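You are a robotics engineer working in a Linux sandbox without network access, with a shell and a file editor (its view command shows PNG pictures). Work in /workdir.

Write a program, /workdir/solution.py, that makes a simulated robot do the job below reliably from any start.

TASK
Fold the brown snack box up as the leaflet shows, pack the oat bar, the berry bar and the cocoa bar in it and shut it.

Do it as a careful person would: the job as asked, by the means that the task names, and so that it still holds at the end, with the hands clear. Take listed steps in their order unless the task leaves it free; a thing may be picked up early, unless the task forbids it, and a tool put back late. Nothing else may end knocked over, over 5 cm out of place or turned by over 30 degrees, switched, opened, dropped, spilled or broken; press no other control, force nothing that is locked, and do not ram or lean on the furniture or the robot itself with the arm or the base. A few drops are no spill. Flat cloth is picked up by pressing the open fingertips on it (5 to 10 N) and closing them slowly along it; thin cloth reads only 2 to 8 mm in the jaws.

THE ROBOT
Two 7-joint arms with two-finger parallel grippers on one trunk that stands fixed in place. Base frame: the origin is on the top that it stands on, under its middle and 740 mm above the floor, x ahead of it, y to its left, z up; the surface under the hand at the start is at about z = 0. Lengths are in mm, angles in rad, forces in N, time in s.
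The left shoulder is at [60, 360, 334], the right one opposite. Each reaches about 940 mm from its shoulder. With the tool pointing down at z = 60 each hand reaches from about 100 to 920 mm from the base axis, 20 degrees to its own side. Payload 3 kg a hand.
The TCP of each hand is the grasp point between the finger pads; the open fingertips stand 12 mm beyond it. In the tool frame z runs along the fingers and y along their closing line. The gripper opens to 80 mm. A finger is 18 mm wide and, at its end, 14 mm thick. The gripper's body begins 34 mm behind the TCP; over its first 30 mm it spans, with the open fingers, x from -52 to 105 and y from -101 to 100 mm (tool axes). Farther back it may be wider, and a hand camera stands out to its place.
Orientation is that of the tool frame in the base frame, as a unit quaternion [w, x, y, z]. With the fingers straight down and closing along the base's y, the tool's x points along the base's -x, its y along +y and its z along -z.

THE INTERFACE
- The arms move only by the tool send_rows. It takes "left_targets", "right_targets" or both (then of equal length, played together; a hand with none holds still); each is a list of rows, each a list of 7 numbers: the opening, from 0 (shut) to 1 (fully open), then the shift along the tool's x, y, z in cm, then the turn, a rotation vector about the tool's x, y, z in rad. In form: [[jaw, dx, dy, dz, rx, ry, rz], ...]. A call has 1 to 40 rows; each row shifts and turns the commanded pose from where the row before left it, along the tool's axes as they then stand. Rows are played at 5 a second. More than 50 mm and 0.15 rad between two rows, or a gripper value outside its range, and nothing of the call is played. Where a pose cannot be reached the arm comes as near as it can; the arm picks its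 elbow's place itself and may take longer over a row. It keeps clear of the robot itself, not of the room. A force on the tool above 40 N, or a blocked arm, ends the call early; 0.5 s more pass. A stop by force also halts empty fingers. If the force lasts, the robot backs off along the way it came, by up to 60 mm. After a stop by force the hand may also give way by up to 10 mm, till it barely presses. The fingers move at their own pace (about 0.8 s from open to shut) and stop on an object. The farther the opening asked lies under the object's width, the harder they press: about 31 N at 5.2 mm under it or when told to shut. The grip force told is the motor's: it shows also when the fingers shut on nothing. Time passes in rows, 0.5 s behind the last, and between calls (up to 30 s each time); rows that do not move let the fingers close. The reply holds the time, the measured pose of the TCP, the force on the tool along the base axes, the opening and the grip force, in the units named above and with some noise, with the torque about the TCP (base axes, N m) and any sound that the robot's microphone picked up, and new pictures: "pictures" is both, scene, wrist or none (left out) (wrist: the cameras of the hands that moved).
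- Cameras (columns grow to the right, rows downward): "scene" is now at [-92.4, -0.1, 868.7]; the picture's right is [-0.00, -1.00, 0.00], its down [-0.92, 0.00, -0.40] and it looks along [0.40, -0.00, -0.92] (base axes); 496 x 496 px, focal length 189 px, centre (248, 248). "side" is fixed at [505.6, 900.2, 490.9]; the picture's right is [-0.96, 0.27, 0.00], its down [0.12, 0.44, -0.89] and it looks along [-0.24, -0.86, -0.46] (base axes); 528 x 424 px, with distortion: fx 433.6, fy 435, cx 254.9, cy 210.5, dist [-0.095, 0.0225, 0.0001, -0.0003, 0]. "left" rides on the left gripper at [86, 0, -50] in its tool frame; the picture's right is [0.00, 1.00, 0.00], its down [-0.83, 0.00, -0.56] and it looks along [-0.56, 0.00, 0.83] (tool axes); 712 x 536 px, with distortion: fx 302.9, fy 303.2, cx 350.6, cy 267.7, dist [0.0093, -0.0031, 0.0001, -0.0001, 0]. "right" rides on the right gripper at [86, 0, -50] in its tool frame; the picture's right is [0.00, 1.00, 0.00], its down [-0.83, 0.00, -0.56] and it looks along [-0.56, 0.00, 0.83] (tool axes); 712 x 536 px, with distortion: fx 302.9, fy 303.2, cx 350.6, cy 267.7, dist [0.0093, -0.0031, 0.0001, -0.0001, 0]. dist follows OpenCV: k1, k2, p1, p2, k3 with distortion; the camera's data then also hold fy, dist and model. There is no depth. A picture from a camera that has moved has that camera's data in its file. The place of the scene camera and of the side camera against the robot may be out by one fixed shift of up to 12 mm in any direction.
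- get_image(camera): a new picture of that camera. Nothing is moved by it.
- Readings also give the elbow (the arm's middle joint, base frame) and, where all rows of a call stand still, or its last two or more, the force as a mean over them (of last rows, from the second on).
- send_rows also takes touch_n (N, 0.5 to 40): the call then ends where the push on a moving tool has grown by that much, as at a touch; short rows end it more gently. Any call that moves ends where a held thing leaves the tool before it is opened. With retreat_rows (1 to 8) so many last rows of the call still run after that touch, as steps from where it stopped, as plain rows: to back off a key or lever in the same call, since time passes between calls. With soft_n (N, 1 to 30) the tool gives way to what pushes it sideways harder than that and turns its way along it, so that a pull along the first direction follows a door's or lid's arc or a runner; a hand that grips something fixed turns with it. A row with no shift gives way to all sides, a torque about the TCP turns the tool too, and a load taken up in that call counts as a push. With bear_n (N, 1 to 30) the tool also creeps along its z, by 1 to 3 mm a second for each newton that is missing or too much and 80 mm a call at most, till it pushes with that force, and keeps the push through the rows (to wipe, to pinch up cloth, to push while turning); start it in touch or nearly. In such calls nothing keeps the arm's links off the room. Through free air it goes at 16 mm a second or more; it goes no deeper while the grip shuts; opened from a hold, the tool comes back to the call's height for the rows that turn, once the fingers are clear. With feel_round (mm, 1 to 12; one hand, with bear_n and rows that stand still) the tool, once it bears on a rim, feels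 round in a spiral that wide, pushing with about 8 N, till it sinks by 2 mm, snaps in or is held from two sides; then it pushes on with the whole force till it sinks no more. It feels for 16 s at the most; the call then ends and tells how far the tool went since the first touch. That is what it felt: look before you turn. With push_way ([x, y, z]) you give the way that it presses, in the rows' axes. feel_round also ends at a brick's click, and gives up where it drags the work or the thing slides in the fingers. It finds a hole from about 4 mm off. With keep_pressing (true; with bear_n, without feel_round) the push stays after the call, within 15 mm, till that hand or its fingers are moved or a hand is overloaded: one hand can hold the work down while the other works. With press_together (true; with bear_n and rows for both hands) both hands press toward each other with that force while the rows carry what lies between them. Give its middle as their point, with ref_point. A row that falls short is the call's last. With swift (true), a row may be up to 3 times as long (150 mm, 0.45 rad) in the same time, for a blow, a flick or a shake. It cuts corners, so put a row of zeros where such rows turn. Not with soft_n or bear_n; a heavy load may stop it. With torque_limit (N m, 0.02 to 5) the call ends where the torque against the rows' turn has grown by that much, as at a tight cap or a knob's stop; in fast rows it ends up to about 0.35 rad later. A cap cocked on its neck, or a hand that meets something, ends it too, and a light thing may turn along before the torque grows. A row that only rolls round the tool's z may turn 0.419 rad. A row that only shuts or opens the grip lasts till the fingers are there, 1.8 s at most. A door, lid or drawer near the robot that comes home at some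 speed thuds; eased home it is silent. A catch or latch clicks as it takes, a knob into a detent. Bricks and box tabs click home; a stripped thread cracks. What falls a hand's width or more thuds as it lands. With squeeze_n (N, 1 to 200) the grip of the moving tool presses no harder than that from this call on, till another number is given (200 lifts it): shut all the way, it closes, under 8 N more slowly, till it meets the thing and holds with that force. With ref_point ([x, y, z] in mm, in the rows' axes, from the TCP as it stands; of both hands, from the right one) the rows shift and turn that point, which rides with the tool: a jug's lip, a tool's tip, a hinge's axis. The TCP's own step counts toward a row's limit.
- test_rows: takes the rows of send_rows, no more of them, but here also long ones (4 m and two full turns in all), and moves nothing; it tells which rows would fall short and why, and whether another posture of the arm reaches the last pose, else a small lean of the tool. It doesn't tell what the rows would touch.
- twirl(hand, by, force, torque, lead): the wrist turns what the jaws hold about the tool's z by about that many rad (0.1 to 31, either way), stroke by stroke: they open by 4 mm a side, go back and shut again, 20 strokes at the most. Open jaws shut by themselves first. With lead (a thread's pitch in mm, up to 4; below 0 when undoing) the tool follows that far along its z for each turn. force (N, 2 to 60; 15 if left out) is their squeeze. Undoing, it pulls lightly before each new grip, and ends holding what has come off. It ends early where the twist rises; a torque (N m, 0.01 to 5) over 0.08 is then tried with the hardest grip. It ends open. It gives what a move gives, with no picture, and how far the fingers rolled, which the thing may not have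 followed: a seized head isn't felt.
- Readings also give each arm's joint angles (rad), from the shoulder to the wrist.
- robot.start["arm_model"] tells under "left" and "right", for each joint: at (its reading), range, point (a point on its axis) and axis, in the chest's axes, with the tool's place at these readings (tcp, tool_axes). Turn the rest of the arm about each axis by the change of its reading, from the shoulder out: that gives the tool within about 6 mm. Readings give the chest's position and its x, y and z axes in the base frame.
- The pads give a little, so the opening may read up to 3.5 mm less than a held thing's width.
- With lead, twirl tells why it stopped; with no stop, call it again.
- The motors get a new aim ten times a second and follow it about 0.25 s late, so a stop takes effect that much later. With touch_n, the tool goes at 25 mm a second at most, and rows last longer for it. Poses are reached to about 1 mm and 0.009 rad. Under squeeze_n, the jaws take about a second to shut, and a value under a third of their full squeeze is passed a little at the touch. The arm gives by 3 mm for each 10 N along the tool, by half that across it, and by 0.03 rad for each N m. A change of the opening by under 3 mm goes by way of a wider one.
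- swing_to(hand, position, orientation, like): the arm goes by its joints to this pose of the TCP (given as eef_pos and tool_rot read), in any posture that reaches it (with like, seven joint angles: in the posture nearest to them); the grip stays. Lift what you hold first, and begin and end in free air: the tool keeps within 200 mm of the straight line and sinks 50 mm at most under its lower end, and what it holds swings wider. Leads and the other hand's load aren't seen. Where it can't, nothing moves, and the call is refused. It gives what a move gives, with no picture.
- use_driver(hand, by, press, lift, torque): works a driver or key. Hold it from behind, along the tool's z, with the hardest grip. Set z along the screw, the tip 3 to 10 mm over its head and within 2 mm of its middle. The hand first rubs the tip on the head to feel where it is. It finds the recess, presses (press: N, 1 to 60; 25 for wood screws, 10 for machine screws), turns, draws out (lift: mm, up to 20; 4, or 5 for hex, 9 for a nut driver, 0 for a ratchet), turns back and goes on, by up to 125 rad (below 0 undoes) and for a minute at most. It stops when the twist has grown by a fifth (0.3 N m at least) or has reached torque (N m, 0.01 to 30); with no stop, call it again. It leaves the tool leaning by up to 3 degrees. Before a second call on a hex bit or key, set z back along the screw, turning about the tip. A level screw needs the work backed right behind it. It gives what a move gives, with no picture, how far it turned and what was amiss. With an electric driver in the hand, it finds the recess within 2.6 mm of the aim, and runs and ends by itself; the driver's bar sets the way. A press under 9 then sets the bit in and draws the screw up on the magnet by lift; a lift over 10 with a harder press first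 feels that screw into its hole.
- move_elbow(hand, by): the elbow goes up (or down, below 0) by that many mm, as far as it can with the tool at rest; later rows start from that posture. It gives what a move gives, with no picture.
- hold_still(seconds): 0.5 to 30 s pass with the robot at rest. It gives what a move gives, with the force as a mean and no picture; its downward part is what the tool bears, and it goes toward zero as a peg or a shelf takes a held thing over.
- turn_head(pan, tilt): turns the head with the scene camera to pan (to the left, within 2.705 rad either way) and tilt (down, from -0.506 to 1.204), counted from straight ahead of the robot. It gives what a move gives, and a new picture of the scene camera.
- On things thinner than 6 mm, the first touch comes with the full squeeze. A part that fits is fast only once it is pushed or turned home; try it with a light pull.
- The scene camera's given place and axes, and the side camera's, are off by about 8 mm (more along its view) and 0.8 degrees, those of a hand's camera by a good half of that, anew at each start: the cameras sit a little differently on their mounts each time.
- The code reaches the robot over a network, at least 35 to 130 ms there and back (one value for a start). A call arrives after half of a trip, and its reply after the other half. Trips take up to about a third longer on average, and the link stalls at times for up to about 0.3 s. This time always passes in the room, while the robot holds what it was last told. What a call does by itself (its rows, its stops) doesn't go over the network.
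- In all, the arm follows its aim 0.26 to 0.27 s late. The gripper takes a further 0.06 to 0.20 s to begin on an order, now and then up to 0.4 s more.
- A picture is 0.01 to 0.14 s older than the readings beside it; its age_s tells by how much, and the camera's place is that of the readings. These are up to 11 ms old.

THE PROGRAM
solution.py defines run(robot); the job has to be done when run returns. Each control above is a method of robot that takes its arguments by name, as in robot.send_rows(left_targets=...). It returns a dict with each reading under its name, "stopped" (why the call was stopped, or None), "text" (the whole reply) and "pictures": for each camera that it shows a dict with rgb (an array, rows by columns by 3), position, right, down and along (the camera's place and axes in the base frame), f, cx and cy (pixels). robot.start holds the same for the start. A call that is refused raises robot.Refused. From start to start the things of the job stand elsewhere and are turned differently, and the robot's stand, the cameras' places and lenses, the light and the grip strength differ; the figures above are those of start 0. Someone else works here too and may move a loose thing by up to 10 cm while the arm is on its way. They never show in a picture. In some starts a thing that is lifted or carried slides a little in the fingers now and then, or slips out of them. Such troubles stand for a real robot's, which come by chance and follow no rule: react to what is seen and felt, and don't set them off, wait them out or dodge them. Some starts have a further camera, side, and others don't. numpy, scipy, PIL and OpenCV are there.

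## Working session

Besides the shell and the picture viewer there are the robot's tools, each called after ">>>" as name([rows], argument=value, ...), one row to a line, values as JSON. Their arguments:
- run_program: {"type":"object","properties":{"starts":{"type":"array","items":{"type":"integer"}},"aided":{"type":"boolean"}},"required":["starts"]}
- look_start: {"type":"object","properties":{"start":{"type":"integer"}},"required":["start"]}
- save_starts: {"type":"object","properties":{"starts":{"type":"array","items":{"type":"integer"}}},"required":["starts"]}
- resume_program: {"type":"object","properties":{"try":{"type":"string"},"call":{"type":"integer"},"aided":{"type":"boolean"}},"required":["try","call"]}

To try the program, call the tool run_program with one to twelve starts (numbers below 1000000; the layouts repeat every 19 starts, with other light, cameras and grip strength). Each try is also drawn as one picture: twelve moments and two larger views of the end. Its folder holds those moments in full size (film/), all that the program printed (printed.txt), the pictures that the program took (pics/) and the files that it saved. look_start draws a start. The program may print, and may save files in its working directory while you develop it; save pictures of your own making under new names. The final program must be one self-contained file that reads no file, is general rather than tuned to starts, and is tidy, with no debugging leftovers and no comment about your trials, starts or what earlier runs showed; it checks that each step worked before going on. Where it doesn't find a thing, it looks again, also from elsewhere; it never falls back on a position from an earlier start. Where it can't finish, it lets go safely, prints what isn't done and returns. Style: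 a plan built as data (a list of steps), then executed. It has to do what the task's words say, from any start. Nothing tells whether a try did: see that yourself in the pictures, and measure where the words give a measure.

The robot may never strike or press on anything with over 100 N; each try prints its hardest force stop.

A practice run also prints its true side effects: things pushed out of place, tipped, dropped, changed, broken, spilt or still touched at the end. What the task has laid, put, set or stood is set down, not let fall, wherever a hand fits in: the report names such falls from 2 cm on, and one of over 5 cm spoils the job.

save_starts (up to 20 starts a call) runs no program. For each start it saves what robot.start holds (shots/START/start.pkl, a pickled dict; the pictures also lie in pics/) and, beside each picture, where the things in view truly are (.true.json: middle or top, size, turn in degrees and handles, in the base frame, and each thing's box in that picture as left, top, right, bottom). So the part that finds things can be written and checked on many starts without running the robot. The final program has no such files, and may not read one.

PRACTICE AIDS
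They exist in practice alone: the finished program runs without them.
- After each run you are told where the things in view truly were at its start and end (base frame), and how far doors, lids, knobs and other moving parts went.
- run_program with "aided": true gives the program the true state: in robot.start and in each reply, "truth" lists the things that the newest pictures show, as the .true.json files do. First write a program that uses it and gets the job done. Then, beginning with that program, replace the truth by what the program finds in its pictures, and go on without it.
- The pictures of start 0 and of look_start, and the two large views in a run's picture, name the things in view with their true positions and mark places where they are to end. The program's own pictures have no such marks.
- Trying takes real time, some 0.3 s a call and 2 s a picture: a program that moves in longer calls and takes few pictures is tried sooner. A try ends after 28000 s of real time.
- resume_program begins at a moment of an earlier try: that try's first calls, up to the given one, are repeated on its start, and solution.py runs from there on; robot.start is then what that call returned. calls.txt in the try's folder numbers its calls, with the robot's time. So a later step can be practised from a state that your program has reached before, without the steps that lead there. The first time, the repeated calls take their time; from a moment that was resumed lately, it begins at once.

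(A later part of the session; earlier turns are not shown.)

```bash
cd /workdir && cat dbg.py; sed -n 1,271p job.py; diff ways.py old/c11/ways.py; diff job.py old/c11/job.py; cat t12.py
```

```text
import time,pickle,os,functools
np.set_printoptions(suppress=True,precision=1,linewidth=200)
NAMES={'left side':'side+','right side':'side-','left front ear':'front ear+','right front ear':'front ear-','left back ear':'back ear+','right back ear':'back ear-','front wall':'front','wall top':'top','inner wall':'inner','back wall':'back','lid':'lid','lid flap':'flap','left lid wing':'wing+','right lid wing':'wing-'}
LOG=open('log.txt','w'); REC=open('looks00.pkl','wb'); T0=time.time(); STATE={'n':0,'clock':0,'step':'','truth':None}
def log(*a): print(f"{STATE['n']:4d} {STATE['clock']:6.1f}",*a,file=LOG,flush=True)
def short(b): return f"({b.xy[0]:.1f},{b.xy[1]:.1f},{b.yaw:.1f}) "+' '.join(f"{n.replace('front ear','fe').replace('back ear','be')}={a:.0f}" for n,a in b.angles.items() if abs(a)>1.5)
class Truth:
    def __init__(s): s.box=Box(); s.easel=None; s.bars={}; s.things={}; s.seen=set()
    def note(s,truth):
        piv=[]; box=s.box=s.box.folded({}); tilt=0; s.seen=set()
        for t in truth or []:
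            n=t['name'].replace('brown snack box','').strip(); s.seen.add(NAMES.get(n,n))
            if n=='leaflet': s.easel=(np.array(t['centre'][:2]),t['yaw']+90)
            if n=='': box.yaw=(t['yaw']+360)%360-180; tilt=t['tilt']; box.angles['floor']=tilt; box.xy=np.array(t['centre'][:2])+91.5*(1-cos(tilt))*box.R[:2,1]; piv.append((vec(0,0,0),t['centre']))
            if n in NAMES: box.angles[NAMES[n]]=t['now']
            if n.endswith(' bar'): s.bars[n[:-4]]=(Place(*t['centre'][:2],max(0,t['foot_top_z'][0]),t['yaw']),t['tilt'])
            if n=='battery pack' and t['centre'][0]<600: s.things[n]=(rot(Z,t['yaw']),vec(*t['centre']),vec(*t['size'])/2); s.bars['battery']=(Place(*t['centre'][:2],0,t['yaw']+90),0)
        if piv and tilt<1:
            T=Box(angles=box.angles).placements()
            for t in truth:
                n=NAMES.get(t['name'].replace('brown snack box','').strip())
                if n in ('side+','side-','front','back','lid','flap','top','inner') and (n in ('side+','side-','front','back') or abs(t['pivot'][2])<3):
                    R,o=T[n]; piv.append((o+R@vec(*PANELS[n][1],1.5),t['pivot']))
            if len(piv)>3:
                a=np.array([p[0][:2] for p in piv]); b=np.array([p[1][:2] for p in piv]); za=(a-a.mean(0))@[1,1j]; zb=(b-b.mean(0))@[1,1j]
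                yaw=np.degrees(np.angle((zb*za.conj()).sum()))
                if abs(yaw-box.yaw)<0.7: box.yaw=yaw; box.xy=b.mean(0)-rot(Z,yaw)[:2,:2]@a.mean(0)
TRUTH=Truth()
def plain(x):
    if isinstance(x,Box): return {'xy':x.xy,'yaw':x.yaw,'angles':dict(x.angles)}
    if isinstance(x,Place): return tuple(x)
    return x
class Loud:
    def __init__(s,r): s.r=r; s.start=r.start; s.Refused=r.Refused; s.job=None; s.shots=0; TRUTH.note(r.start.get('truth'))
    def __getattr__(s,n):
        def f(**k):
            STATE['n']+=1
            try: r=getattr(s.r,n)(**k)
            except s.r.Refused as e: STATE['n']-=1; log('  REFUSED',n,str(e)[:200]); raise
            STATE['clock']=r.get('clock',STATE['clock'])
            if n=='get_image':
                TRUTH.note(r.get('truth')); p=dict(r['pictures'][k['camera']]); p['rgb']=cv2.imencode('.png',p['rgb'])[1]; s.shots+=1
                r['pictures'][k['camera']]['id']=s.shots
                pickle.dump(('shot',s.shots,k['camera'],p,{a:b for a,b in {**s.job.arms.reply,**r}.items() if a not in('pictures','text','arm_model')}),REC); REC.flush()
                return r
            h=k.get('hand') or ('left' if 'left_targets' in k else 'right' if 'right_targets' in k else None)
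            extra=[l[:220] for l in r['text'].split('\n') if l.strip() and not l.startswith(('left_','right_','left joints','right joints','clock','chest','head','stops so far','hardest')) and 'changed by as much' not in l]
            if h:
                b=s.job.box; log('    ',n[:5],h[0],b.local(vec(*r[h+'_eef_pos'])),'F',vec(*r[h+'_contact_force'])@b.R,'w',r[h+'_width'],*[f'{a}={v}' for a,v in k.items() if a in('bear_n','touch_n','squeeze_n')],*([f"| hold {vec(*r[OTHER[h]+'_contact_force'])@b.R} dq {np.abs(np.array(r[OTHER[h]+'_joint angles'])-s.job.arms.joints(OTHER[h])).max():.3f}"] if OTHER[h] in s.job.arms.engaged else []),*extra)
                q={x:vec(*r[x+'_joint angles'])[None] for x in OTHER}; P,g=s.job.room.gaps(h,q[h],r[h+'_width']/80,False); g['apart']=arms_apart(P,spheres(OTHER[h],q[OTHER[h]],r[OTHER[h]+'_width']/80)[0])
                g={a:round(v[0]) for a,v in g.items() if v[0]<6 and a in('joints','mast','itself','wall','easel','apart') and not(a=='easel' and 'leaf' in STATE['step'])}
                if g or 'leant' in r['text']: log('     TIGHT',g,q[h][0].round(2).tolist())
            if n=='swing_to' and np.abs(np.array(r[h+'_joint angles'])-k['like']).max()>0.15: log('     swing off',(np.array(r[h+'_joint angles'])-k['like']).round(2).tolist())
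            return r
        return f
def why(room,t):
    g=room.gaps(t.way.hand,t.Q,t.way.jaw,False)[1]; g['box']=g['box'][:2]
    if isinstance(t.way.detail,Box): return t.way.hand[0]+f' at {room.box.local(t.way.poses[1][0])} to '+short(t.way.detail)
    return t.way.hand[0]+str(np.round(np.hstack([np.ravel(d) for d in (t.way.detail if isinstance(t.way.detail,tuple) else [t.way.detail or 0])])).astype(int).tolist()).replace(' ','')+''.join(f' {k[:2]}{v.min():.0f}' for k,v in g.items() if v.min()<22)
class TrueEyes:
    def __init__(s,arms): s.arms=arms
    def take(s,*cams):
        out=[]
        for c in cams:
            r=s.arms.robot.get_image(camera=c); out.append({'id':r['pictures'][c].get('id'),'camera':c,'seen':set(TRUTH.seen)})
        return out
    def has(s,views,n): return any(n in v['seen'] for v in views)
    def find_leaflet(s,views): return TRUTH.easel if s.has(views,'leaflet') else None
    def fit_box(s,views,box,panels=(),expected=None): return TRUTH.box.folded({}) if views else None
    find_box=fit_box
    def calibrate(s,views,box): return box
    def find_bar(s,views,name): return TRUTH.bars[name][0] if s.has(views,name+' bar') or name=='battery' else None
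    def find_wall(s,views): return TRUTH.things['battery pack'][1][1]-962
    def on_table(s,P): return np.abs(P[...,1]-s.table_end-610)<600
    def bare(s,views,P): return (block_gap(P[...,None,:],0,TRUTH.things.values())>5)&s.on_table(P)
    mounts=slack=table=table_end=None
    find_thing=find_bar
    def find_table(s,views): return s.find_wall(views)+32
def recorded(E):
    for name in ('find_leaflet','fit_box','find_box','calibrate','find_thing','find_table'):
        def wrapped(s,views,*a,_f=getattr(E,name),_n=name,**kw):
            t=time.time(); out=res=_f(s,views,*a,**kw); share=None
            if _n=='fit_box': share,out=res
            _n={'find_thing':'find_bar','find_table':'find_wall'}.get(_n,_n); ids=[v['id'] if isinstance(v,dict) else v.picture.get('id') for v in views]
            pickle.dump(('call',_n,ids,[plain(x) for x in a],plain(out),{'box':plain(TRUTH.box),'easel':TRUTH.easel,'bars':{n:(tuple(p),t) for n,(p,t) in TRUTH.bars.items()}},STATE['step'],STATE['n']),REC); REC.flush()
            T=TRUTH.box; e=''
            if isinstance(out,Box): e=f"err {T.local(np.r_[out.xy,0])[:2]} {out.yaw-T.yaw:.1f} "+' '.join(f'{n}{out.angles[n]-T.angles[n]:+.0f}' for n in PANELS if abs(out.angles[n]-T.angles[n])>5)
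            elif _n=='find_bar' and out and a[0] in TRUTH.bars: p=TRUTH.bars[a[0]][0]; e=f"err {(vec(*out[:3])-p[:3])@rot(Z,p.yaw)} {wrap(out.yaw-p.yaw,180):.1f}"
            elif _n=='find_leaflet' and out and TRUTH.easel: e=f"err {out[0]-TRUTH.easel[0]} {out[1]-TRUTH.easel[1]:.1f}"
            elif out is None: e='true '+short(T) if 'box' in _n else ''
            if _n!='find_box' or out is None or STATE.get('fit') is not out: log('  ',_n,ids,a[0] if _n=='find_bar' else '',short(out) if isinstance(out,Box) else np.array(out) if isinstance(out,Place) else out,e,'' if share is None else '[%.2f]'%share,f'{time.time()-t:.1f}s')
            if _n=='calibrate': pickle.dump(s.mounts,open('mounts.pkl','wb')); log('     ',s.mounts)
            STATE['fit']=out
            return res
        setattr(E,name,wrapped)
    return E
def watch():
    begin,carry_out=Arms.begin,Job.carry_out
    def b(s,t): log('   begin',round(t.room),why(s.room,t)); return begin(s,t)
    Arms.begin=b
    init=Trouble.__init__
    def ti(s,m): log('!! TROUBLE',m); print(f"   ! {STATE['n']} {STATE['step']}: {m[:110]}"); init(s,m)
    Trouble.__init__=ti
    def c(s,step):
        global REC; k=(PLAN+TIDYING+LEAVING).index(step); REC=open(f'looks{k:02d}.pkl','ab'); STATE['step']=f"{k} {step.action.__name__}{''.join(' '+str(a) for a in step.arguments[:1])}"
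        pickle.dump({'box':plain(s.box),'true':plain(TRUTH.box),'easel':s.room.easel,'home':s.leaflet_home,'wall':s.room.wall,'things':TRUTH.things,'bars':{n:tuple(p) for n,p in s.places.items()},'offsets':(s.eyes.mounts,s.eyes.slack,s.eyes.table,s.eyes.table_end),'clicks':s.arms.clicks,'n':STATE['n'],'clock':STATE['clock']},open(f'state{k}.pkl','wb'))
        log('== STEP',STATE['step'],f'real {time.time()-T0:.0f} cpu {time.process_time():.0f}'); return carry_out(s,step)
    Job.carry_out=c
def dev_run(robot,eyes=None,first=0,last=99,state=None):
    global Eyes
    Eyes=recorded(eyes or TrueEyes); watch(); loud=Loud(robot); job=loud.job=Job(loud)
    if state:
        s=pickle.load(open(state,'rb')); job.room.box=Box(**s['box']); TRUTH.box=Box(**s['true']); job.room.easel=s['easel']; job.leaflet_home=s['home']; STATE['n']=s['n']; job.room.wall=s['wall']; TRUTH.things=s['things']
        for n,p in s['bars'].items(): job.note(n,Place(*p))
        e=job.eyes; e.mounts,e.slack,e.table,e.table_end=s['offsets']; e.offsets=dict(e.mounts); job.arms.clicks=s['clicks']
    for k,step in enumerate(PLAN+TIDYING+LEAVING):
        if first<=k<=last:
            reason=job.carry_out(step)
            if reason: print('FAILED',k,step.words,reason); break
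    log('== END'); print('end',STATE['n'],round(STATE['clock']),'s; real',round(time.time()-T0),'cpu',round(time.process_time()),short(job.box))
    return job
def trace(*words):
    mv=Arms.move
    def move(s,hand,*p,**k):
        r=mv(s,hand,*p,**k)
        if any(w in STATE['step'] for w in words) and p and hand not in s.engaged and (s.engaged or 'shut' in STATE['step']): s.robot.get_image(camera=hand); log('        ',short(TRUTH.box))
        return r
    Arms.move=move


# ---------------------------------------------------------------- the job

ATTEMPTS = 8
LEAFLET_ASIDE = 512         # the leaflet stands this far out while the box is folded
WORK_AREA = [(0, -425), (425, -425), (425, 345), (0, 345)]
SURVEY = [(330, 440), (400, -450), (230, 0), (200, 520), (200, -520), (480, 250), (480, -250), (200, 250), (200, -250)]
BAR_IGNORES = ('box', 'ahead')
BENT_ELBOW = 0.95           # rad; an arm that is straighter has little reach to spare
PACKING = (316, 33, 0)      # where the box is packed and shut
OPEN_BOX = Box(PACKING, 0, {'side+': 90, 'side-': 90, 'back': 32, 'flap': 60, 'wing+': 92, 'wing-': 92})
IN_TRAY = {'oat': (-62, -62), 'berry': (0, -25), 'cocoa': (38, 38)}     # v where a bar is set down and where it ends


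class Job:
    def __init__(self, robot):
        self.room = Room()
        self.arms = Arms(robot, self.room)
        self.eyes = Eyes(self.arms)
        self.places, self.leaflet_home, self.first_views, self.overview = {}, None, [], (None, [])

    @property
    def box(self):
        return self.room.box

    # ---- looking

    def view(self, targets, distance=300, hands=OTHER, azimuth=None):
        """A picture of one of the targets by a hand's camera, if one can get there."""
        def effort(way):
            (p, R), (q, S) = way.poses[0], self.arms.aim[way.hand]
            return norm(p - q) / 60 + (3 * norm(rotvec(R.T @ S)) if azimuth is None else abs(wrap(way.detail - azimuth)) / 3)

        ways = [way._replace(cost=way.cost + effort(way)) for target in targets for way in viewing_ways(target, distance, hands)]
        for _ in range(3):
            track = self.arms.choose(ways)
            if track:
                self.arms.park(OTHER[track.way.hand])
                self.arms.rise(track.way.hand)
                self.arms.grip(track.way.hand, 1.0)
                if self.arms.try_swing(track.way.hand, track.Q[0], search=True):
                    return self.eyes.take(track.way.hand)
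        return []

    def viewpoints(self):
        """Pictures of the table from ever other places."""
        for hand in OTHER:
            self.arms.park(hand)
        if self.overview[0] is not self.arms.reply:
            self.overview = (self.arms.reply, self.eyes.take('scene', *OTHER))
        yield self.overview[1]
        for target in SURVEY:
            yield self.view([vec(*target, 0)], 400) + self.eyes.take('scene')

    def search(self, what, find):
        for views in self.viewpoints():
            found = find(views)
            if found is not None:
                return found
        raise Trouble(f'the {what} is nowhere to be seen')

    def locate_bar(self, name):
        def find(views):
            place = self.eyes.find_thing(views, name)
            if place and self.in_tray(place):       # from afar, card in shadow can pass for a wrapper
                close = self.view([vec(*place[:3])])
                return self.eyes.find_thing(close, name) if close else place
            return place

        self.room.easel = self.eyes.find_leaflet(next(self.viewpoints())) or self.room.easel
        self.note(name, self.search(f'{name} bar', find))

    def note(self, name, place):
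        self.places[name], self.room.things[name] = place, block(place, SIZES[name])
        if self.in_tray(place):
            del self.room.things[name]

    def in_tray(self, place):
        return self.box.angles['front'] > 60 and np.abs(self.box.local(vec(*place[:3]))).max() < 90

    def confirm(self, *hands, panels=(), within=8):
        """Makes sure that the box still lies where the hands have come to, and takes its exact place."""
        def stayed(within):
            return share > 0.85 and norm(box.xy - before.xy) < within and abs(box.yaw - before.yaw) < within / 2.5

        before, views = self.box, self.eyes.take(*hands)
        share, box = self.eyes.fit_box(views, before, panels)
        if not stayed(3.5):
            share, box = self.eyes.fit_box(views + self.eyes.take('scene'), before, panels)
        if share > 0.85:
            self.room.box = box
        if not stayed(within):
            raise Trouble('the box is not where it was')

    def recognise(self, views, panels=(), expected=None):
        return self.eyes.find_box(views, self.box, panels, expected) if views else None

    def inspect(self, panels=(), expected=None):
        """Looks at the box from above and measures those creases."""
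        for azimuth, distance in ((None, 300), (90, 330), (180, 380)):
            points = self.box.outline(panels or ['floor'])
            target = (points.min(0) + points.max(0) + self.box.at(0, 0, 0)) / 3 * (1, 1, 0) + 30 * Z
            views = self.view([target], distance, azimuth=azimuth) + self.eyes.take('scene')
            box = self.recognise(views, panels, expected)
            if box:
                self.room.box = box
                return
            self.right_tray(views)
        self.room.box = self.search('box', lambda views: self.recognise(views, panels, expected))

    def right_tray(self, views):
        """The open box can also rest on its lid; if it does, presses the tray down again."""
        standing = self.box
        tipped = 10 < standing.angles['back'] < 60 and self.eyes.find_box(views, lid_pressed(standing), ('floor',))
        if tipped and tipped.angles['floor'] > 10:
            self.room.box = tipped
            track = self.arms.choose(righting_ways(tipped), ('box',))
            try:
                if track:
                    hand = self.arms.begin(track)
                    self.arms.move(hand, track.way.poses[1], touch_n=12, may_stop=True)
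                    self.arms.rise(hand, 160)
            finally:
                self.room.box = standing.moved(tipped.xy, tipped.yaw)

    def find_things(self):
        for hand in OTHER:
            self.arms.rise(hand, 360)
        self.room.easel, self.first_views = self.search('leaflet', lambda views: (place := self.eyes.find_leaflet(views)) and (place, views))
        self.leaflet_home = self.room.easel
        self.find_blank()
        self.find_wall()

    def find_blank(self):
        seen = self.search('box', self.recognise)
        self.room.box = self.box.moved(seen.xy, seen.yaw)

    def find_wall(self):
        self.eyes.table_end = self.search("table's end", self.eyes.find_table)
        self.room.wall = self.eyes.table_end - 32

    def calibrate(self):
        """Views of the flat blank from several sides show how the cameras really sit."""
        self.find_blank()
        middles = [self.box.at(u, v, 0) for u, v in ((0, -70), (60, 20), (-60, 20), (60, -160), (-60, -160))]
        corners = [self.box.at(u, v, 0) for u in (95, -95) for v in (150, -145, -300)]
        views = []
        for hand, (targets, distance, azimuth) in product(OTHER, ((middles, 350, 0), (corners, 150, 90), (middles, 280, 180),
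                                                                  (corners, 150, -90), (middles, 230, -90))):
            views += self.view([p for p in targets if p[0] > 90], distance, [hand], azimuth)
        views += next(self.viewpoints())
        box = self.eyes.calibrate(views, self.box)
        if not box:
            raise Trouble('the pictures of the blank do not agree')
        self.room.box, self.leaflet_home = box, self.eyes.find_leaflet(self.first_views) or self.leaflet_home
        self.room.easel = self.search('leaflet', self.eyes.find_leaflet)
        self.find_wall()
        battery = self.eyes.find_thing(views[-3:], 'battery')
        if battery:
            self.note('battery', battery)

    # ---- making room

    def move_leaflet(self, home=None):
        """Sets the leaflet down at its home, or else straight out of the way."""
        arms = self.arms
        for attempt in range(3):
            self.room.easel = xy, yaw = self.search('leaflet', self.eyes.find_leaflet)
            goal = home or (vec(LEAFLET_ASIDE, xy[1]), 0)
            if norm(xy - goal[0]) < 12 + 6 * attempt and abs(yaw - goal[1]) < 3 + attempt:
                return
            track = arms.choose(leaflet_ways((xy, yaw), goal), ('easel', 'ahead'))
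            if not track or attempt == 2:
                raise Trouble('the leaflet does not get to its place')
            hand, side = arms.begin(track), track.way.detail
            seen = self.eyes.find_leaflet(self.eyes.take('scene', OTHER[hand]))
            if seen is None or norm((seen[0] - xy) * (1, 1 if home else 0.2)) < 20:
                if arms.move(hand, track.way.poses[1], touch_n=4, may_stop=True):
                    arms.move(hand, (*on_leaflet(xy, yaw, side), 0.3), step=6)
                    arms.grip(hand, 0.0)
                    arms.move(hand, on_leaflet(xy, yaw, side, lift=3), on_leaflet(*goal, side, lift=3),
                              on_leaflet(*goal, side), step=8, may_stop=True)
                    arms.grip(hand, 0.8)
                    arms.shift(hand, on_leaflet(*goal, side, before=12)[0] - on_leaflet(*goal, side)[0])
                arms.shift(hand, -70 * arms.aim[hand][1][:, 2], step=20)
            arms.rise(hand, 340)

    def put_leaflet_back(self):
        if self.leaflet_home:
            self.move_leaflet(self.leaflet_home)

    def make_way_for_leaflet(self):
        """Draws the box toward the robot till the leaflet's place is free."""
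        for _ in range(3 * bool(self.leaflet_home)):
            (x, _), yaw = self.leaflet_home
            foot = x - 96.5 - 210 * abs(sin(yaw))
            by = min(self.box.outline()[:, 0].max() + 15 - foot, self.box.xy[0] - 150)
            if by > 10 and self.box.angles['lid'] > 75:
                self.draw_back(by)
            elif by > 10:
                self.bring(self.box.moved(self.box.xy - (by, 0), self.box.yaw))

    def work_area(self):
        return cv2.convexHull(np.float32([*WORK_AREA, *self.box.outline()[:, :2]]))

    def clear_bar(self, name):
        for other in IN_TRAY:
            if other == name or other not in self.places:
                self.locate_bar(other)
        if reaches_into(self.places[name], self.work_area()):
            self.park_bar(name)
            self.locate_bar(name)
            if reaches_into(self.places[name], self.work_area()):
                raise Trouble(f'the {name} bar is still in the way')

    def surroundings(self, name, box):
        """What a bar and the hand on it keep clear of; the folded box counts for a bar that lies outside it."""
        things = {other: block for other, block in self.room.things.items() if other != name}
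        if box.angles['back'] > 10 and not self.in_tray(self.places[name]):
            things.update(lid=box.hull(('lid', 'flap', 'wing+', 'wing-')), tray=box.hull(('floor', 'side+', 'side-')))
        return things

    def clearance(self, name, places):
        outlines, things = np.array([footprint(place) for place in places]) + CARD * Z, self.surroundings(name, self.box)
        gaps = np.minimum(block_gap(outlines, 0, things.values()), easel_gap(outlines, 0, *self.room.easel))
        return np.where(self.eyes.on_table(outlines).all(1), gaps, -99)

    def picks(self, name, leans, lift, places=None, box=None):
        """Tracks to pick a bar up where it lies, or at one of the places."""
        self.room.things.pop(name, None)
        things, self.room.things = self.room.things, self.surroundings(name, box or self.box)
        tracks = self.arms.options(bar_ways([(self.places[name], 0)] if places is None else places, leans, OTHER, lift), BAR_IGNORES)
        self.room.things = things
        return tracks

    def spare_spots(self, name):
        """Places for a bar, with their costs, that are clear of the known things and of the folding that is to come."""
        place, area, folded = self.places[name], self.work_area(), self.box.angles['back'] > 10
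        spots = [Place(x, self.eyes.table_end + y, 0, yaw)
                 for x, y, yaw in product(range(190, 570, 30), range(130, TABLE_WIDTH - 50, 30), (0, 90))]
        return [(spot, far / 25 + max(0, 80 - gap) / 4)
                for spot, gap in zip(spots, self.clearance(name, spots)) for far in [norm(vec(*spot[:2]) - place[:2])]
                if gap > 35 and far > 40 and (folded or not reaches_into(spot, area, 15))
                and (spot.x < 500 or abs(spot.y - self.room.easel[0][1]) > 420)]

    def handy(self, name, spots):
        """Those of the spots from which a bar can be packed with ease."""
        lifts = [packing_lift(OPEN_BOX, spot) for spot, _ in spots]
        tracks = [track for lift in set(lifts)
                  for track in self.picks(name, (0,), lift, [spot for spot, its in zip(spots, lifts) if its == lift], OPEN_BOX)
                  if track.room > 12 and track.Q[:, 3].min() > BENT_ELBOW]
        return list({spot._replace(yaw=spot.yaw % 180): t.way.cost for t in tracks for spot in t.way.detail[:1]}.items())

    def park_bar(self, name):
        """Lays a bar on bare table beside the work; else hands it over on the flat blank, or drags it."""
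        picks = self.picks(name, (0, 18, -18, 36, -30), 45)
        if not picks:
            self.drag_bar(name, (0, 18, -18))
            return
        spots = self.spare_spots(name)
        patches, bare = np.array([footprint(spot, 150, 96) for spot, _ in spots]), False
        for views in self.viewpoints():
            bare = bare | self.eyes.bare(views, patches)
            free = [spot for spot, share in zip(spots, bare.mean(1)) if share > 0.97]
            if self.move_bar(name, picks, self.handy(name, free), 45):
                return
        middle = [(Place(x, 0, 0, yaw), 0) for x, yaw in product((280, 340), (0, 90))]
        if self.box.angles['side+'] > 10 or not self.move_bar(name, picks, middle, 45):
            self.drag_bar(name, (0,))

342c342
<             for turn, lean, hand in product(range(0, 360, 45), (0, 20, -20, 35, -35, -50), OTHER) for R in [down(place.yaw + turn, lean)]]
---
>             for turn, lean, hand in product(range(0, 360, 45), (0, 20, -20, 35, -35), OTHER) for R in [down(place.yaw + turn, lean)]]
275c275
<         for length, direction in product((45, 80, 120), range(0, 360, 30)):
---
>         for length, direction in product((45, 80), range(0, 360, 30)):
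from jb import *
import sys
LAY='116_start19000 116_start19001 116_start19002 116_start19003 113_start118 116_start19005 116_start19006 112_start102 112_start103 116_start19009 112_start105 116_start19011 112_start107 116_start19013 116_start19014 113_start110 116_start19016 116_start19017 113_start113'.split()
log=[]
Job.viewpoints=lambda s: iter([[]]); Eyes.bare=lambda s,v,P: s.on_table(P)&(block_gap(P[...,None,:],0,s.arms.room.box.blocks())>2)
Job.locate_bar=lambda s,n: s.note(n,s.places[n])
def mb(self,name,picks,goals,lift,follow=None):
    arms=self.arms
    puts = {(hand, lean): arms.options(bar_ways(goals, (lean,), (hand,), lift), BAR_IGNORES)[:40] for hand, lean in {(pick.way.hand, pick.way.detail[1]) for pick in picks}}
    pairs = [(merit(min(pick.room, put.room), pick.cost + put.cost + 4 * norm(put.Q[-1] - pick.Q[-1])), pick, put) for pick in picks for put in puts[pick.way.hand, pick.way.detail[1]]]
    if not pairs: return None
    _,pick,put=max(pairs,key=lambda p:p[0]); g=put.way.detail[0]; log.append(f'{pick.way.hand[0]}{pick.way.detail[1]}/{pick.room:.0f}->{g.x:.0f},{g.y:.0f}'); self.note(name,g); return pick.way.hand
Job.move_bar=mb
def begin(s,t): log.append(f'{t.way.hand[0]} lean{np.degrees(np.arccos(-t.way.poses[0][1][2,2])):.0f}/{t.room:.0f}'); return t.way.hand
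Arms.begin=begin; Job.confirm_bar=lambda s,h,n,p:p
def drag(s,h,a,b,f): p=s.places[s.cur]; d=b[0]-a[0]; s.note(s.cur,p._replace(x=p.x+d[0],y=p.y+d[1])); log.append(f'drag{d[:2].round()}')
Job.drag=drag
def setup(run):
    j=job_at(run,3); first={}
    for c in j.r.calls:
        for n,(p,t) in c['truth']['bars'].items(): first.setdefault(n,Place(*p))
    return j,first,j.box
def reset(j,first,flat):
    j.room.box=flat
    for n in IN_TRAY: j.note(n,first[n])
def valid(j,name,p):
    return j.clearance(name,[p])[0]>3 and min(norm(footprint(p)-BASE[h]).min() for h in OTHER)>76 and footprint(p)[:,0].max()<610 and block_gap(footprint(p)+Z,0,j.box.blocks())>0
def sim(j,name):
    log.clear(); j.cur=name
    try:
        for k in range(5):
            if not reaches_into(j.places[name],j.work_area()): break
            j.park_bar(name)
        else: return False
        j.room.box=OPEN_BOX.folded({'front':90,'top':85,'inner':92,**{n:90 for n in PANELS if 'ear' in n}}); log.append('|')
        for k in range(5):
            lift=packing_lift(j.box,j.places[name])
            if j.move_bar(name,j.picks(name,(0,),lift),[(Place(*j.box.at(0,IN_TRAY[name][0],CARD),0),0)],lift): return True
            j.park_bar(name)
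    except Trouble as t: log.append(str(t))
    return False
if __name__=='__main__':
    tot=hard=bad=0; fails=[]
    for L in range(int(sys.argv[1]),19,2):
        j,first,flat=setup(LAY[L]); rng=np.random.default_rng(L)
        for name in IN_TRAY:
            for _ in range(int(sys.argv[2])):
                reset(j,first,flat); d=rng.uniform(40,100)*heading(rng.uniform(0,360)); p=first[name]; p=Place(p.x+d[0],p.y+d[1],0,p.yaw+rng.uniform(-15,15)); j.note(name,p)
                if not valid(j,name,p): continue
                tot+=1
                if j.picks(name,(0,18,-18,36,-30),45): continue
                hard+=1
                if not sim(j,name): bad+=1; fails.append((L,name,tuple(p))); print(L,name,np.round(p),log,flush=True)
    print('total',tot,'hard',hard,'bad',bad); pickle.dump(fails,open(f'fails{sys.argv[1]}.pkl','wb'))
```

```bash
cd /workdir && sed -n 341,800p job.py; ls runs | tail -14; cat runs/116_start19014/printed.txt
```

```text
    def bring(self, goal):
        """Takes the box to where both hands can work on it; with a wall to grip, that goes exactly."""
        walled, battery = self.box.angles['side+'] > 65, self.places.get('battery')
        while battery and block_gap(footprint(battery, *BATTERY[:2]) + CARD * Z, 0, goal.blocks()) < 10:
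            goal = goal.moved(goal.xy - (5, 0), goal.yaw)
        for _ in range(10):
            if norm(goal.xy - self.box.xy) < 9 and abs(goal.yaw - self.box.yaw) < (2.5 if walled else 24):
                return
            (self.carry if walled else self.slide)(goal)
        raise Trouble('the box does not get to its place')

    def reach_box(self, ways, ignore=(), within=15):
        """Has a hand ready for the best of these ways, which it returns."""
        track = self.arms.choose(ways, ignore)
        if not track:
            raise Trouble('no hand gets at the box')
        self.confirm(self.arms.begin(track), within=within)
        return track.way

    def drag(self, hand, start, end, force):
        """Presses the fingertips on a thing and slides it over the table."""
        arms = self.arms
        arms.move(hand, (start[0] + 5 * Z, start[1]))
        arms.move(hand, still=10, bear_n=force, push=-Z)
        arms.shift(hand, end[0] - start[0], step=4, bear_n=force, push=-Z, may_stop=True)
        arms.rise(hand, start[0][2] + 70)

    def slide(self, goal):
        way = self.reach_box(sliding_ways(self.box, goal), within=8)
        self.drag(way.hand, *way.poses[1:3], 10)
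        self.room.box = way.detail
        self.inspect()

    def carry(self, goal):
        arms = self.arms
        way = self.reach_box([way._replace(cost=way.cost + 40 * (parts - 1), detail=(*way.detail, parts))
                              for parts in (1, 2, 4) for way in carrying_ways(self.box, stops(self.box, goal, parts)[1])])
        hand, (*grip, parts) = way.hand, way.detail
        end = stops(self.box, goal, parts)[1]
        count = math.ceil(max(norm(end.xy - self.box.xy) / 15, abs(end.yaw - self.box.yaw) / 4, 1))
        path = [on_wall(stop, *grip) for stop in stops(self.box, end, count)]
        arms.move(hand, path[0])
        arms.grip(hand, 0.0)
        arms.move(hand, *path[1:], may_stop=True)
        self.room.box = end
        arms.grip(hand, 0.5)
        arms.rise(hand)
        self.confirm(hand, within=30)

    def draw_back(self, by):
        arms, track = self.arms, self.arms.choose(hooking_ways(self.box, by), ('easel', 'box'))
        if not track:
            raise Trouble('no hand gets behind the box')
        hand = arms.begin(track)
        if arms.move(hand, track.way.poses[1], touch_n=5, may_stop=True):
            arms.move(hand, track.way.poses[2], step=8)
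            arms.shift(hand, 6 * X)
            self.room.box = self.box.moved(self.box.at(-by, 0, 0), self.box.yaw)
        arms.rise(hand, 120)
        self.inspect()

    # ---- folding

    def plan_pair(self, workers, holders, extra=lambda worker, holder: 0, ignore=(), then=None):
        holders, box = self.room.tracks(holders, ignore), self.box
        self.room.box = then or box
        workers, self.room.box = self.room.tracks(workers), box
        worker, holder, room = best_pair(workers, holders, extra)
        if room < LEAST_ROOM:
            raise Trouble('there is no room for both hands')
        return worker, holder

    def begin_pair(self, *ways, ignore=(), panels=()):
        worker, holder = self.plan_pair(*ways, ignore=ignore)
        self.arms.engaged.add(self.arms.begin(worker))
        self.arms.begin(holder)
        self.arms.engaged.clear()
        self.confirm(*OTHER, panels=panels)
        return worker.way, holder.way

    def hold(self, hand, pose, force=25):
        """Presses the card on the table till this hand moves again."""
        self.arms.move(hand, (pose[0] + Z * (6 + 9 * abs(pose[1][2, 0])), pose[1]), step=25)
        self.arms.move(hand, still=8, bear_n=7, push=-Z)
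        self.press(hand, force)
        self.arms.engaged.add(hand)

    def press(self, hand, force):
        for _ in range(3):
            missing = force - self.arms.force(hand)[2]
            if abs(missing) > 2:
                self.arms.shift(hand, -Z * missing / 4)

    def hold_for(self, *ways, force=25, **options):
        """Holds the card down with one hand and has the other ready; returns that one's way."""
        worker, holder = self.begin_pair(*ways, **options)
        u, v, azimuth, lean = holder.detail
        self.hold(holder.hand, tips_at(self.box, vec(u, v, CARD), down(azimuth, lean)), force)
        return worker.hand, worker.detail

    def catch(self, hand, lifter, push, raised=False):
        """Rubs a panel's edge up off the table; unless it is raised already, the first pass only loosens the crease."""
        arms, length, met, loose = self.arms, lifter.edge.length, None, raised
        for _ in range(6):
            arms.move(hand, lifter.pose(length + 6, 12), lifter.pose(length + 4, 5))
            arms.move(hand, still=7, bear_n=3)
            arms.move(hand, still=8, bear_n=push, push=lifter.inward)
            met = met or lifter.place(*arms.pose(hand))[0]
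            rise = np.linspace(0, 0.55 * length, 8) if loose else np.linspace(0, 12 + length / 4, 7)
            outs = np.sqrt(length ** 2 - (rise + loose * length / 8) ** 2)
            p, R = arms.aim[hand]
            arms.move(hand, *[(p + lifter.inward * (outs[0] - out) + Z * z, R) for out, z in zip(outs[1:], rise[1:])],
                      bear_n=push, push=lifter.inward)
            held = raised or -arms.force(hand) @ lifter.inward > 2
            if held and loose:
                return met
            loose = loose or held
            arms.move(hand, lifter.pose(length + 8, lifter.place(*arms.pose(hand))[1] + 4))
        raise Trouble('the edge slips off the finger')

    def fold_over(self, hand, name, detail, top, seconds):
        """Bends a panel well past where it is to stay, since it springs back."""
        arms, edge, angle = self.arms, EDGES[name], self.box.angles[name]
        lifter, length = Lifter(self.box, edge, *detail), edge.length
        if angle > 35:
            arms.move(hand, lifter.pose(length + 6, length * sin(min(angle, 50)) - 12))
        else:
            met = self.catch(hand, lifter, 17)
            if angle < 5:
                lifter.edge = edge._replace(crease=edge.crease + np.clip(met + 2 - length, -4, 4))
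        self.press(OTHER[hand], 14)
        path = [lifter.folding(a) for a in (58, 65, 75, *np.linspace(90, top, 2 + int(top - 90) // 12))]
        arms.move(hand, *path, step=8)
        arms.wait(seconds)
        arms.move(hand, *path[::-1], lifter.pose(length * cos(50) + 5, length - 8), step=10)
        arms.move(hand, lifter.pose(length * cos(50) + 10, length + 45))

    def fold_side(self, name):
        hand, detail = self.hold_for(*side_ways(self.box, name))
        self.fold_over(hand, name, detail, 142, 10)

    def fold_ear(self, name):
        start = self.box.angles[name] - 20
        hand, detail = self.hold_for(*ear_ways(self.box, name, start, 160), force=14)
        path = [peg(self.box, name, a, *detail) for a in np.linspace(start, 160, 13)]
        self.arms.move(hand, peg(self.box, name, start, *detail, 70), path[0], step=25)
        self.arms.move(hand, *path[1:], step=7)
        self.arms.wait(1)
        self.arms.move(hand, *path[:4:-2])
        self.arms.rise(hand)

    def raise_front(self):
        """Bends the front wall up and its upper creases over."""
        arms = self.arms
        hand, detail = self.hold_for(*front_ways(self.box), ignore=('box',))
        lifter, length = Lifter(self.box, EDGES['front'], *detail), EDGES['front'].length
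        self.catch(hand, lifter, 12, raised=self.box.outline(['inner'])[:, 2].max() > 14)
        arms.move(hand, *[lifter.pose(length * cos(a), length * sin(a) - 14) for a in (55, 68, 80, 88)], step=10)
        over = [lifter.pose(*inner_wall(80, top, top / 5, 35)) for top in (30, 42, 54, 66, 78)]
        arms.move(hand, *over, step=8)
        arms.wait(2)
        arms.move(hand, *over[3:0:-1], lifter.pose(10, 85), lifter.pose(35, 85), lifter.pose(45, 115), step=15)

    def roll_over(self):
        """One finger rolls the inner wall in, the other backs the front wall; sliding down both, they set the tabs."""
        arms = self.arms
        hand, (u, azimuth) = self.hold_for(*fork_ways(self.box), force=18, panels=FRONT)

        def go(*points, **options):
            arms.move(hand, *[fork(self.box, u, azimuth, *point) for point in points], **{'step': 8, **options})

        def lean(outward, upward):
            missing = (arms.force(hand) @ self.box.R + (0, outward, upward)) * (0, 1, 1)
            arms.shift(hand, self.box.R @ missing * 0.35, still=3, may_stop=True)

        path = front_path(self.box)
        if self.box.angles['front'] > 70:
            go((-30, 28, 80), (-30, 28, 52), (-26, 12, 38), (-23, 5, 38), step=20)
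        elif limp(self.box):
            go(path[0], step=40)
            go(*path[1:], (-23, 5, 38))
        else:
            go(path[0], step=40)
            go(*path[1:])
            go((-25, 33, 52), step=40, still=1)
            go((-24, 33, 39), *[(-23, outer, 38) for outer in (26, 19, 12, 5)], still=1)
        go((-26, 2, 28), (-30, 2, 18), (-30, 2, 11))
        for inside, z in ((-23, 11), (-16, 12), (-9, 13.5)):
            go((inside, 2, z), still=2, may_stop=True)
            self.press(OTHER[hand], 18)
        go((-3, -3, 14), step=40, still=4, may_stop=True)
        for _ in range(6):
            if arms.width(hand) > 10.5:
                self.press(OTHER[hand], 22)
                lean(10, 2)
        lean(1, 0)
        if arms.width(hand) < 12:
            for jaw, rows in ((0.0, 14), (0.2, 10)):
                arms.grip(hand, jaw, squeeze_n=6, may_stop=True)
                arms.move(hand, still=rows, bear_n=24, may_stop=True)
        arms.grip(hand, 0.4, squeeze_n=200, may_stop=True)

    def raise_back(self):
        """Tips the tray over its back crease, while the lid lies on the table."""
        arms, way = self.arms, self.reach_box(tipping_ways(self.box), within=8)
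        hand, path = way.hand, [tipping(self.box, *way.detail, a) for a in np.linspace(0, 90, 16)]
        arms.move(hand, path[0])
        arms.grip(hand, 0.0)
        arms.move(hand, *path[1:])
        arms.wait(10)
        arms.move(hand, *path[-2:0:-1])
        arms.move(hand, path[0], touch_n=6, may_stop=True)
        arms.grip(hand, 0.5)

    def fold_on_lid(self, name, top, seconds):
        arms, standing = self.arms, self.box
        worker, holder = self.plan_pair(*lid_part_ways(standing, name), ignore=('box',), then=lid_pressed(standing))
        arms.park(worker.way.hand)
        other = arms.begin(holder)
        self.confirm(other, within=10)
        arms.move(other, *holder.way.poses[1:-1], step=20)
        self.hold(other, holder.way.poses[-1])
        self.room.box = lid_pressed(self.box)
        try:
            hand = arms.begin(worker)
            self.confirm(*OTHER, within=15)
            self.fold_over(hand, name, worker.way.detail, top, seconds)
            arms.park(hand)
            arms.release(other)
            arms.move(other, *holder.way.poses[-2::-1], step=20)
        finally:
            self.room.box = self.box.folded({part: standing.angles[part] for part in ('floor', 'back', 'lid')})

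    # ---- packing and shutting

    def misplaced(self, name):
        corners = self.box.local(footprint(self.places[name]))
        return np.abs(corners[:, 0]).max() > 76 or not -92 < corners[:, 1].min() < corners[:, 1].max() < IN_TRAY[name][1] + 27

    def pack(self, name):
        def follow_box(hand, goal):
            before, views = self.box, self.eyes.take(hand, 'scene')
            box = self.recognise(views) or self.recognise(views[1:])
            self.room.box = box or before
            if box and norm(box.xy - before.xy) < 20 and abs(box.yaw - before.yaw) < 8:
                return Place(*box.at(0, first, CARD), goal.yaw + box.yaw - before.yaw)
            return None

        arms, (first, last) = self.arms, IN_TRAY[name]
        self.locate_bar(name)
        if self.misplaced(name):
            goals, lift = [(Place(*self.box.at(0, first, CARD), self.box.yaw), 0)], packing_lift(self.box, self.places[name])
            hand = self.move_bar(name, self.picks(name, (0,), lift), goals, lift, follow_box)
            if not hand:
                self.park_bar(name)
                raise Trouble(f'the {name} bar is hard to reach')
            if not self.in_tray(self.places[name]):
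                raise Trouble('the box is not where it was')
            if last != first:
                R = arms.aim[hand][1]
                arms.grip(hand, 0.0)
                arms.move(hand, *[(self.box.at(0, first + 44, z), R) for z in (85, 45)])
                arms.move(hand, (self.box.at(0, first + 44, 24), R), touch_n=4)
                arms.move(hand, (self.box.at(0, last + 32, 24), R), step=5)
                arms.move(hand, *[(self.box.at(0, last + 38, z), R) for z in (24, 85)])
        views = self.view([self.box.at(0, 0, 20)])
        self.room.box = self.recognise(views) or self.box
        place = self.eyes.find_thing(views, name) if views else None
        if place is not None:
            self.note(name, place)
        if place is None or self.misplaced(name):
            raise Trouble(f'the {name} bar does not lie in its place in the box')

    def shut(self):
        """The right hand swings the lid over, the left one stops the box and tucks the flap in."""
        arms, path = self.arms, lid_path(self.box)
        pusher_way, tucker_way = self.begin_pair(*shutting_ways(self.box))
        u = tucker_way.detail

        def push(*path, step):
            arms.move('right', *[pusher(self.box, *pusher_way.detail, *at) for at in path], step=step)

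        arms.move('left', tucker(self.box, u, 125, 45, 30), tucker(self.box, u, 93.5, 40, 30), step=20)
        push(path[1], step=40)
        push(*path[2:], step=12)
        arms.move('left', tucker(self.box, u, 140, 45, 30), tucker(self.box, u, 140, 125))
        push([149], [155], step=6)
        standing, self.room.box = self.box, self.box.folded({'back': 90, 'lid': 62})
        try:
            self.confirm(*OTHER, panels=('lid', 'flap'), within=20)
        finally:
            self.room.box = self.box.folded({part: standing.angles[part] for part in SHUT})
        flap = self.box.angles['flap']
        push([156], step=3)
        arms.move('left', on_flap(self.box, u, 156, flap, 25, 50), on_flap(self.box, u, 156, flap, 10))
        arms.move('left', *[on_flap(self.box, u, 156, a) for a in np.linspace(flap, 104, 7)], step=5)
        for total in (159, 162, 165, 168):
            push([total], step=3)
            arms.move('left', on_flap(self.box, u, total, 105), step=5)
        push([171], step=3)
        arms.shift('left', self.box.R @ vec(0, 15, 6), step=8)
        push([175], [180], step=3)
        arms.rise('left', 120)
        arms.wait(2)
        arms.shift('right', self.box.R @ vec(0, -30, 110))

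    # ---- carrying the plan out

    def let_go(self):
        arms = self.arms
        if self.room.carrier:
            arms.wait(1)
            if arms.width(self.room.carrier) > 12:
                arms.shift(self.room.carrier, Z * (15 - arms.aim[self.room.carrier][0][2]), touch_n=3, may_stop=True)
            self.set_down(self.room.carrier)
        for hand in sorted(OTHER, key=lambda hand: hand in arms.engaged):
            if arms.jaw[hand] < 0.4 and arms.width(hand) > 1:
                arms.grip(hand, 0.5, may_stop=True)
            arms.rise(hand)

    def holds(self, step):
        """Whether the creases stand within the step's ranges, and its tabs have been heard to click."""
        if self.arms.clicks < 2 * bool(step.latched):
            self.inspect((*step.result, *step.latched))
            return False
        expected = {name: (low + high) / 2 for name, (low, high) in step.result.items()}
        self.inspect(tuple(expected), {**expected, **step.latched})
        return all(low <= self.box.angles[name] <= high for name, (low, high) in step.result.items())

    def carry_out(self, step):
        """Tries a step till it has worked; returns why not if it does not."""
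        self.room.failed.clear()
        for _ in range(ATTEMPTS):
            reason = None
            try:
                if step.station:
                    self.bring(self.box.moved(step.station[:2], step.station[2]))
                step.action(self, *step.arguments)
            except (Trouble, self.arms.robot.Refused) as trouble:
                reason = str(trouble)
            try:
                self.let_go()
                if step.result:
                    reason = None if self.holds(step) else reason or 'the card does not stay folded'
                elif reason and step.station:
                    self.inspect()
            except (Trouble, self.arms.robot.Refused) as trouble:
                reason = str(trouble)
            if not reason:
                return None
        return reason

    def withdraw(self):
        for hand in OTHER:
            self.arms.park(hand)


# words, action and its arguments, where the box lies for it (x, y, yaw), the range for each crease afterwards,
# the creases that the two tabs then hold
Step = namedtuple('Step', 'words action arguments station result latched', defaults=((), None, None, {}))
SHUT = {'back': (80, 98), 'lid': (84, 100)}

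PLAN = [
    Step('find the box and the leaflet', Job.find_things),
    Step('set the leaflet aside', Job.move_leaflet),
    Step('calibrate the cameras', Job.calibrate),
    *[Step(f'take the {name} bar out of the way', Job.clear_bar, (name,)) for name in IN_TRAY],
    Step('fold the first side wall up', Job.fold_side, ('side+',), (212, -40, -12), {'side+': (72, 96)}),
    Step('fold the second side wall up', Job.fold_side, ('side-',), (212, -30, -90), {'side-': (72, 96)}),
    *[Step('fold an ear in', Job.fold_ear, (name,), station, {name: (74, 118)})
      for name, station in (('front ear-', (212, -30, -90)), ('front ear+', (212, -30, -90)),
                            ('back ear+', (255, -40, 0)), ('back ear-', (255, -40, 0)))],
    Step('fold the front wall up', Job.raise_front, (), (285, -60, 0), {'front': (26, 75), 'top': (8, 65), 'inner': (-12, 32)}),
    Step('roll the front wall over till its tabs click', Job.roll_over, (), (285, -60, 0),
         {'front': (78, 100)}, {'top': 87, 'inner': 92}),
    Step('fold the back wall up', Job.raise_back, (), (292, 20, 0), {'back': (24, 50)}),
    Step('fold the flap', Job.fold_on_lid, ('flap', 108, 2), (285, 238, 0), {'flap': (42, 80)}),
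    Step('fold the first wing', Job.fold_on_lid, ('wing+', 160, 10), (225, 190, 0), {'wing+': (85, 105)}),
    Step('fold the second wing', Job.fold_on_lid, ('wing-', 160, 10), (300, 232, 0), {'wing-': (85, 105)}),
    *[Step(f'pack the {name} bar', Job.pack, (name,), PACKING) for name in IN_TRAY],
    Step('shut the lid', Job.shut, (), PACKING, SHUT)]

TIDYING = [
    Step("move the box out of the leaflet's place", Job.make_way_for_leaflet),
    Step('put the leaflet back', Job.put_leaflet_back)]

LEAVING = [Step('take the hands away', Job.withdraw)]


def run(robot):
    job = Job(robot)
    for steps in (PLAN, TIDYING, LEAVING):
        for k, step in enumerate(steps):
            reason = job.carry_out(step)
            if reason:
                print(f'Could not {step.words}: {reason}. Not done:', '; '.join(later.words for later in steps[k:]))
                break
115_start149
115_start151
116_start19000
116_start19001
116_start19002
116_start19003
116_start19005
116_start19006
116_start19009
116_start19011
116_start19013
116_start19014
116_start19016
116_start19017
   ! 61 3 clear_bar oat: the oat bar is not in the fingers
   ! 553 18 pack oat: the oat bar is out of reach
   ! 561 18 pack oat: the oat bar is out of reach
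   ! 568 18 pack oat: the oat bar is out of reach
   ! 575 18 pack oat: the oat bar is out of reach
   ! 582 18 pack oat: the oat bar is out of reach
   ! 589 18 pack oat: the oat bar is out of reach
   ! 596 18 pack oat: the oat bar is out of reach
   ! 603 18 pack oat: the oat bar is out of reach
FAILED 18 pack the oat bar the oat bar is out of reach
end 606 1051 s; real 1506 cpu 91 (313.9,33.5,0.3) side+=87 side-=88 fe+=87 fe-=88 be+=86 be-=85 front=86 top=76 inner=83 back=29 flap=60 wing+=93 wing-=90
```

```bash
cd /workdir && sed -i 's/(0, 20, -20, 35, -35, -50), OTHER)/(0, 20, -20, 35, -35, -50, -60), OTHER)/' ways.py && sed -n 337,343p ways.py && awk 'length>150' ways.py job.py | wc -l; grep -n "STEP\|TROUBLE\|find_bar.* oat" runs/116_start19014/log.txt | head -50; ls runs/116_start19014 | head -60; cat res.py | head -40
```

```text
def dragging_ways(place, by):
    """The shut fingertips pressed on the middle of a bar's top."""
    top = vec(*place[:3]) + Z * BAR[2]
    return [Way(hand, 0.0, [(p - R @ vec(8.7 * np.sign(lean), 0, TIP), R) for p in (top + 65 * Z, top, top + by)],
                abs(lean) / 4 + 3 * bool(turn % 180 - 90))
            for turn, lean, hand in product(range(0, 360, 45), (0, 20, -20, 35, -35, -50, -60), OTHER) for R in [down(place.yaw + turn, lean)]]

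0
1:   0    0.0 == STEP 0 find_things real 0 cpu 0
10:   7    7.0 == STEP 1 move_leaflet real 15 cpu 3
26:  23   34.2 == STEP 2 calibrate real 49 cpu 5
53:  55   88.5 == STEP 3 clear_bar oat real 153 cpu 15
55:  55   88.5    find_bar [19, 20, 21] oat [236.5 417.4   0.   35. ] err [ 0.1 -0.8  0. ] -0.0  2.1s
63:  58  105.3    find_bar [22] oat None   0.2s
67:  61  112.3 !! TROUBLE the oat bar is not in the fingers
72:  68  120.0    find_bar [23, 24, 25] oat [169.8 451.8   0.   38.3] err [ 0.5 -0.7  0. ] 0.3  0.5s
73:  68  120.0 == STEP 4 clear_bar berry real 203 cpu 21
76:  68  120.0 == STEP 5 clear_bar cocoa real 204 cpu 22
96:  85  147.1 == STEP 6 fold_side side+ real 244 cpu 27
160: 149  277.3 == STEP 7 fold_side side- real 430 cpu 35
201: 189  349.0 == STEP 8 fold_ear front ear- real 527 cpu 38
222: 210  383.9 == STEP 9 fold_ear front ear+ real 574 cpu 40
244: 232  429.1 == STEP 10 fold_ear back ear+ real 629 cpu 42
281: 268  488.6 == STEP 11 fold_ear back ear- real 704 cpu 46
304: 291  528.1 == STEP 12 raise_front real 750 cpu 48
343: 329  587.0 == STEP 13 roll_over real 825 cpu 50
379: 364  645.5 == STEP 14 raise_back real 902 cpu 52
403: 387  687.8 == STEP 15 fold_on_lid flap real 965 cpu 54
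451: 433  762.3 == STEP 16 fold_on_lid wing+ real 1073 cpu 57
505: 486  855.8 == STEP 17 fold_on_lid wing- real 1207 cpu 60
559: 538  953.9 == STEP 18 pack oat real 1348 cpu 69
574: 553  979.7    find_bar [102, 103, 104] oat [169.9 451.8   0.   38.3] err [ 0.6 -0.7  0. ] 0.3  1.6s
575: 553  979.7 !! TROUBLE the oat bar is out of reach
581: 561  990.3    find_bar [107, 108, 109] oat [169.9 452.    0.   38.3] err [ 0.7 -0.5  0. ] 0.3  1.2s
582: 561  990.3 !! TROUBLE the oat bar is out of reach
587: 568  999.6    find_bar [112, 113, 114] oat [169.8 451.9   0.   38.3] err [ 0.6 -0.6  0. ] 0.3  0.7s
588: 568  999.6 !! TROUBLE the oat bar is out of reach
593: 575 1008.2    find_bar [117, 118, 119] oat [169.8 452.    0.   38.3] err [ 0.6 -0.6  0. ] 0.3  1.6s
594: 575 1008.2 !! TROUBLE the oat bar is out of reach
599: 582 1017.2    find_bar [122, 123, 124] oat [169.8 452.    0.   38.3] err [ 0.6 -0.5  0. ] 0.3  0.8s
600: 582 1017.2 !! TROUBLE the oat bar is out of reach
605: 589 1026.1    find_bar [127, 128, 129] oat [169.8 452.    0.   38.3] err [ 0.7 -0.5  0. ] 0.3  1.2s
606: 589 1026.1 !! TROUBLE the oat bar is out of reach
611: 596 1035.0    find_bar [132, 133, 134] oat [169.8 452.    0.   38.3] err [ 0.6 -0.5  0. ] 0.3  0.9s
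612: 596 1035.0 !! TROUBLE the oat bar is out of reach
617: 603 1045.2    find_bar [137, 138, 139] oat [169.7 452.    0.   38.3] err [ 0.6 -0.5  0. ] 0.3  0.5s
618: 603 1045.2 !! TROUBLE the oat bar is out of reach
calls.txt
film
film.png
log.txt
looks00.pkl
looks01.pkl
looks02.pkl
looks03.pkl
looks04.pkl
looks05.pkl
looks06.pkl
looks07.pkl
looks08.pkl
looks09.pkl
looks10.pkl
looks11.pkl
looks12.pkl
looks13.pkl
looks14.pkl
looks15.pkl
looks16.pkl
looks17.pkl
looks18.pkl
mounts.pkl
pics
printed.txt
solution.py
state0.pkl
state1.pkl
state10.pkl
state11.pkl
state12.pkl
state13.pkl
state14.pkl
state15.pkl
state16.pkl
state17.pkl
state18.pkl
state2.pkl
state3.pkl
state4.pkl
state5.pkl
state6.pkl
state7.pkl
state8.pkl
state9.pkl
from ev import *
acc={}; names=list(PANELS); OFF={}
for run in RUNS:
    r=Rec(run); c=r.first('calibrate'); V=r.views(c['ids']); b=Box(**c['truth']['box'])
    d=adjust(V,lambda d:box_pieces(b.moved(b.xy+d[:2],b.yaw+d[2])),(20,20,5),'card',(16,12,8,5,3,2,2,2,2),None,('left','right','scene'))
    b2=b.moved(b.xy+d[:2],b.yaw+d[2]); line=[]; OFF[run]=r.eyes.offsets
    for v in V:
        e=v.edges(box_pieces(b2),'card',4); ok=e.contrast>.7; line.append(f'{v.camera[0]}{ok.sum()}:{e.shift[ok].mean() if ok.any() else 0:.1f}/{e.shift[ok].std() if ok.any() else 0:.1f}')
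        if v.camera!='scene':
            for k,l,s,dist,ac in zip(e.piece[ok],e.local[ok],e.shift[ok],e.distance[ok],e.across[ok]):
                if dist<380 and abs(ac[2])<.6: acc.setdefault((names[k],round(l[0],1),round(l[1],1)),[]).append(s/norm(ac[:2]))
    print(run[-2:],d,*line)
pickle.dump(OFF,open('off.pkl','wb'))
for n in names:
    L=[(u,v) for u,v,_ in PANEL_SHAPES[n].rim.round(1) if len(acc.get((n,u,v),[]))>5]
    print(n,' '.join(f'({u:.0f},{v:.0f}){np.median(acc[n,u,v]):.1f}' for u,v in L[::2]))
```

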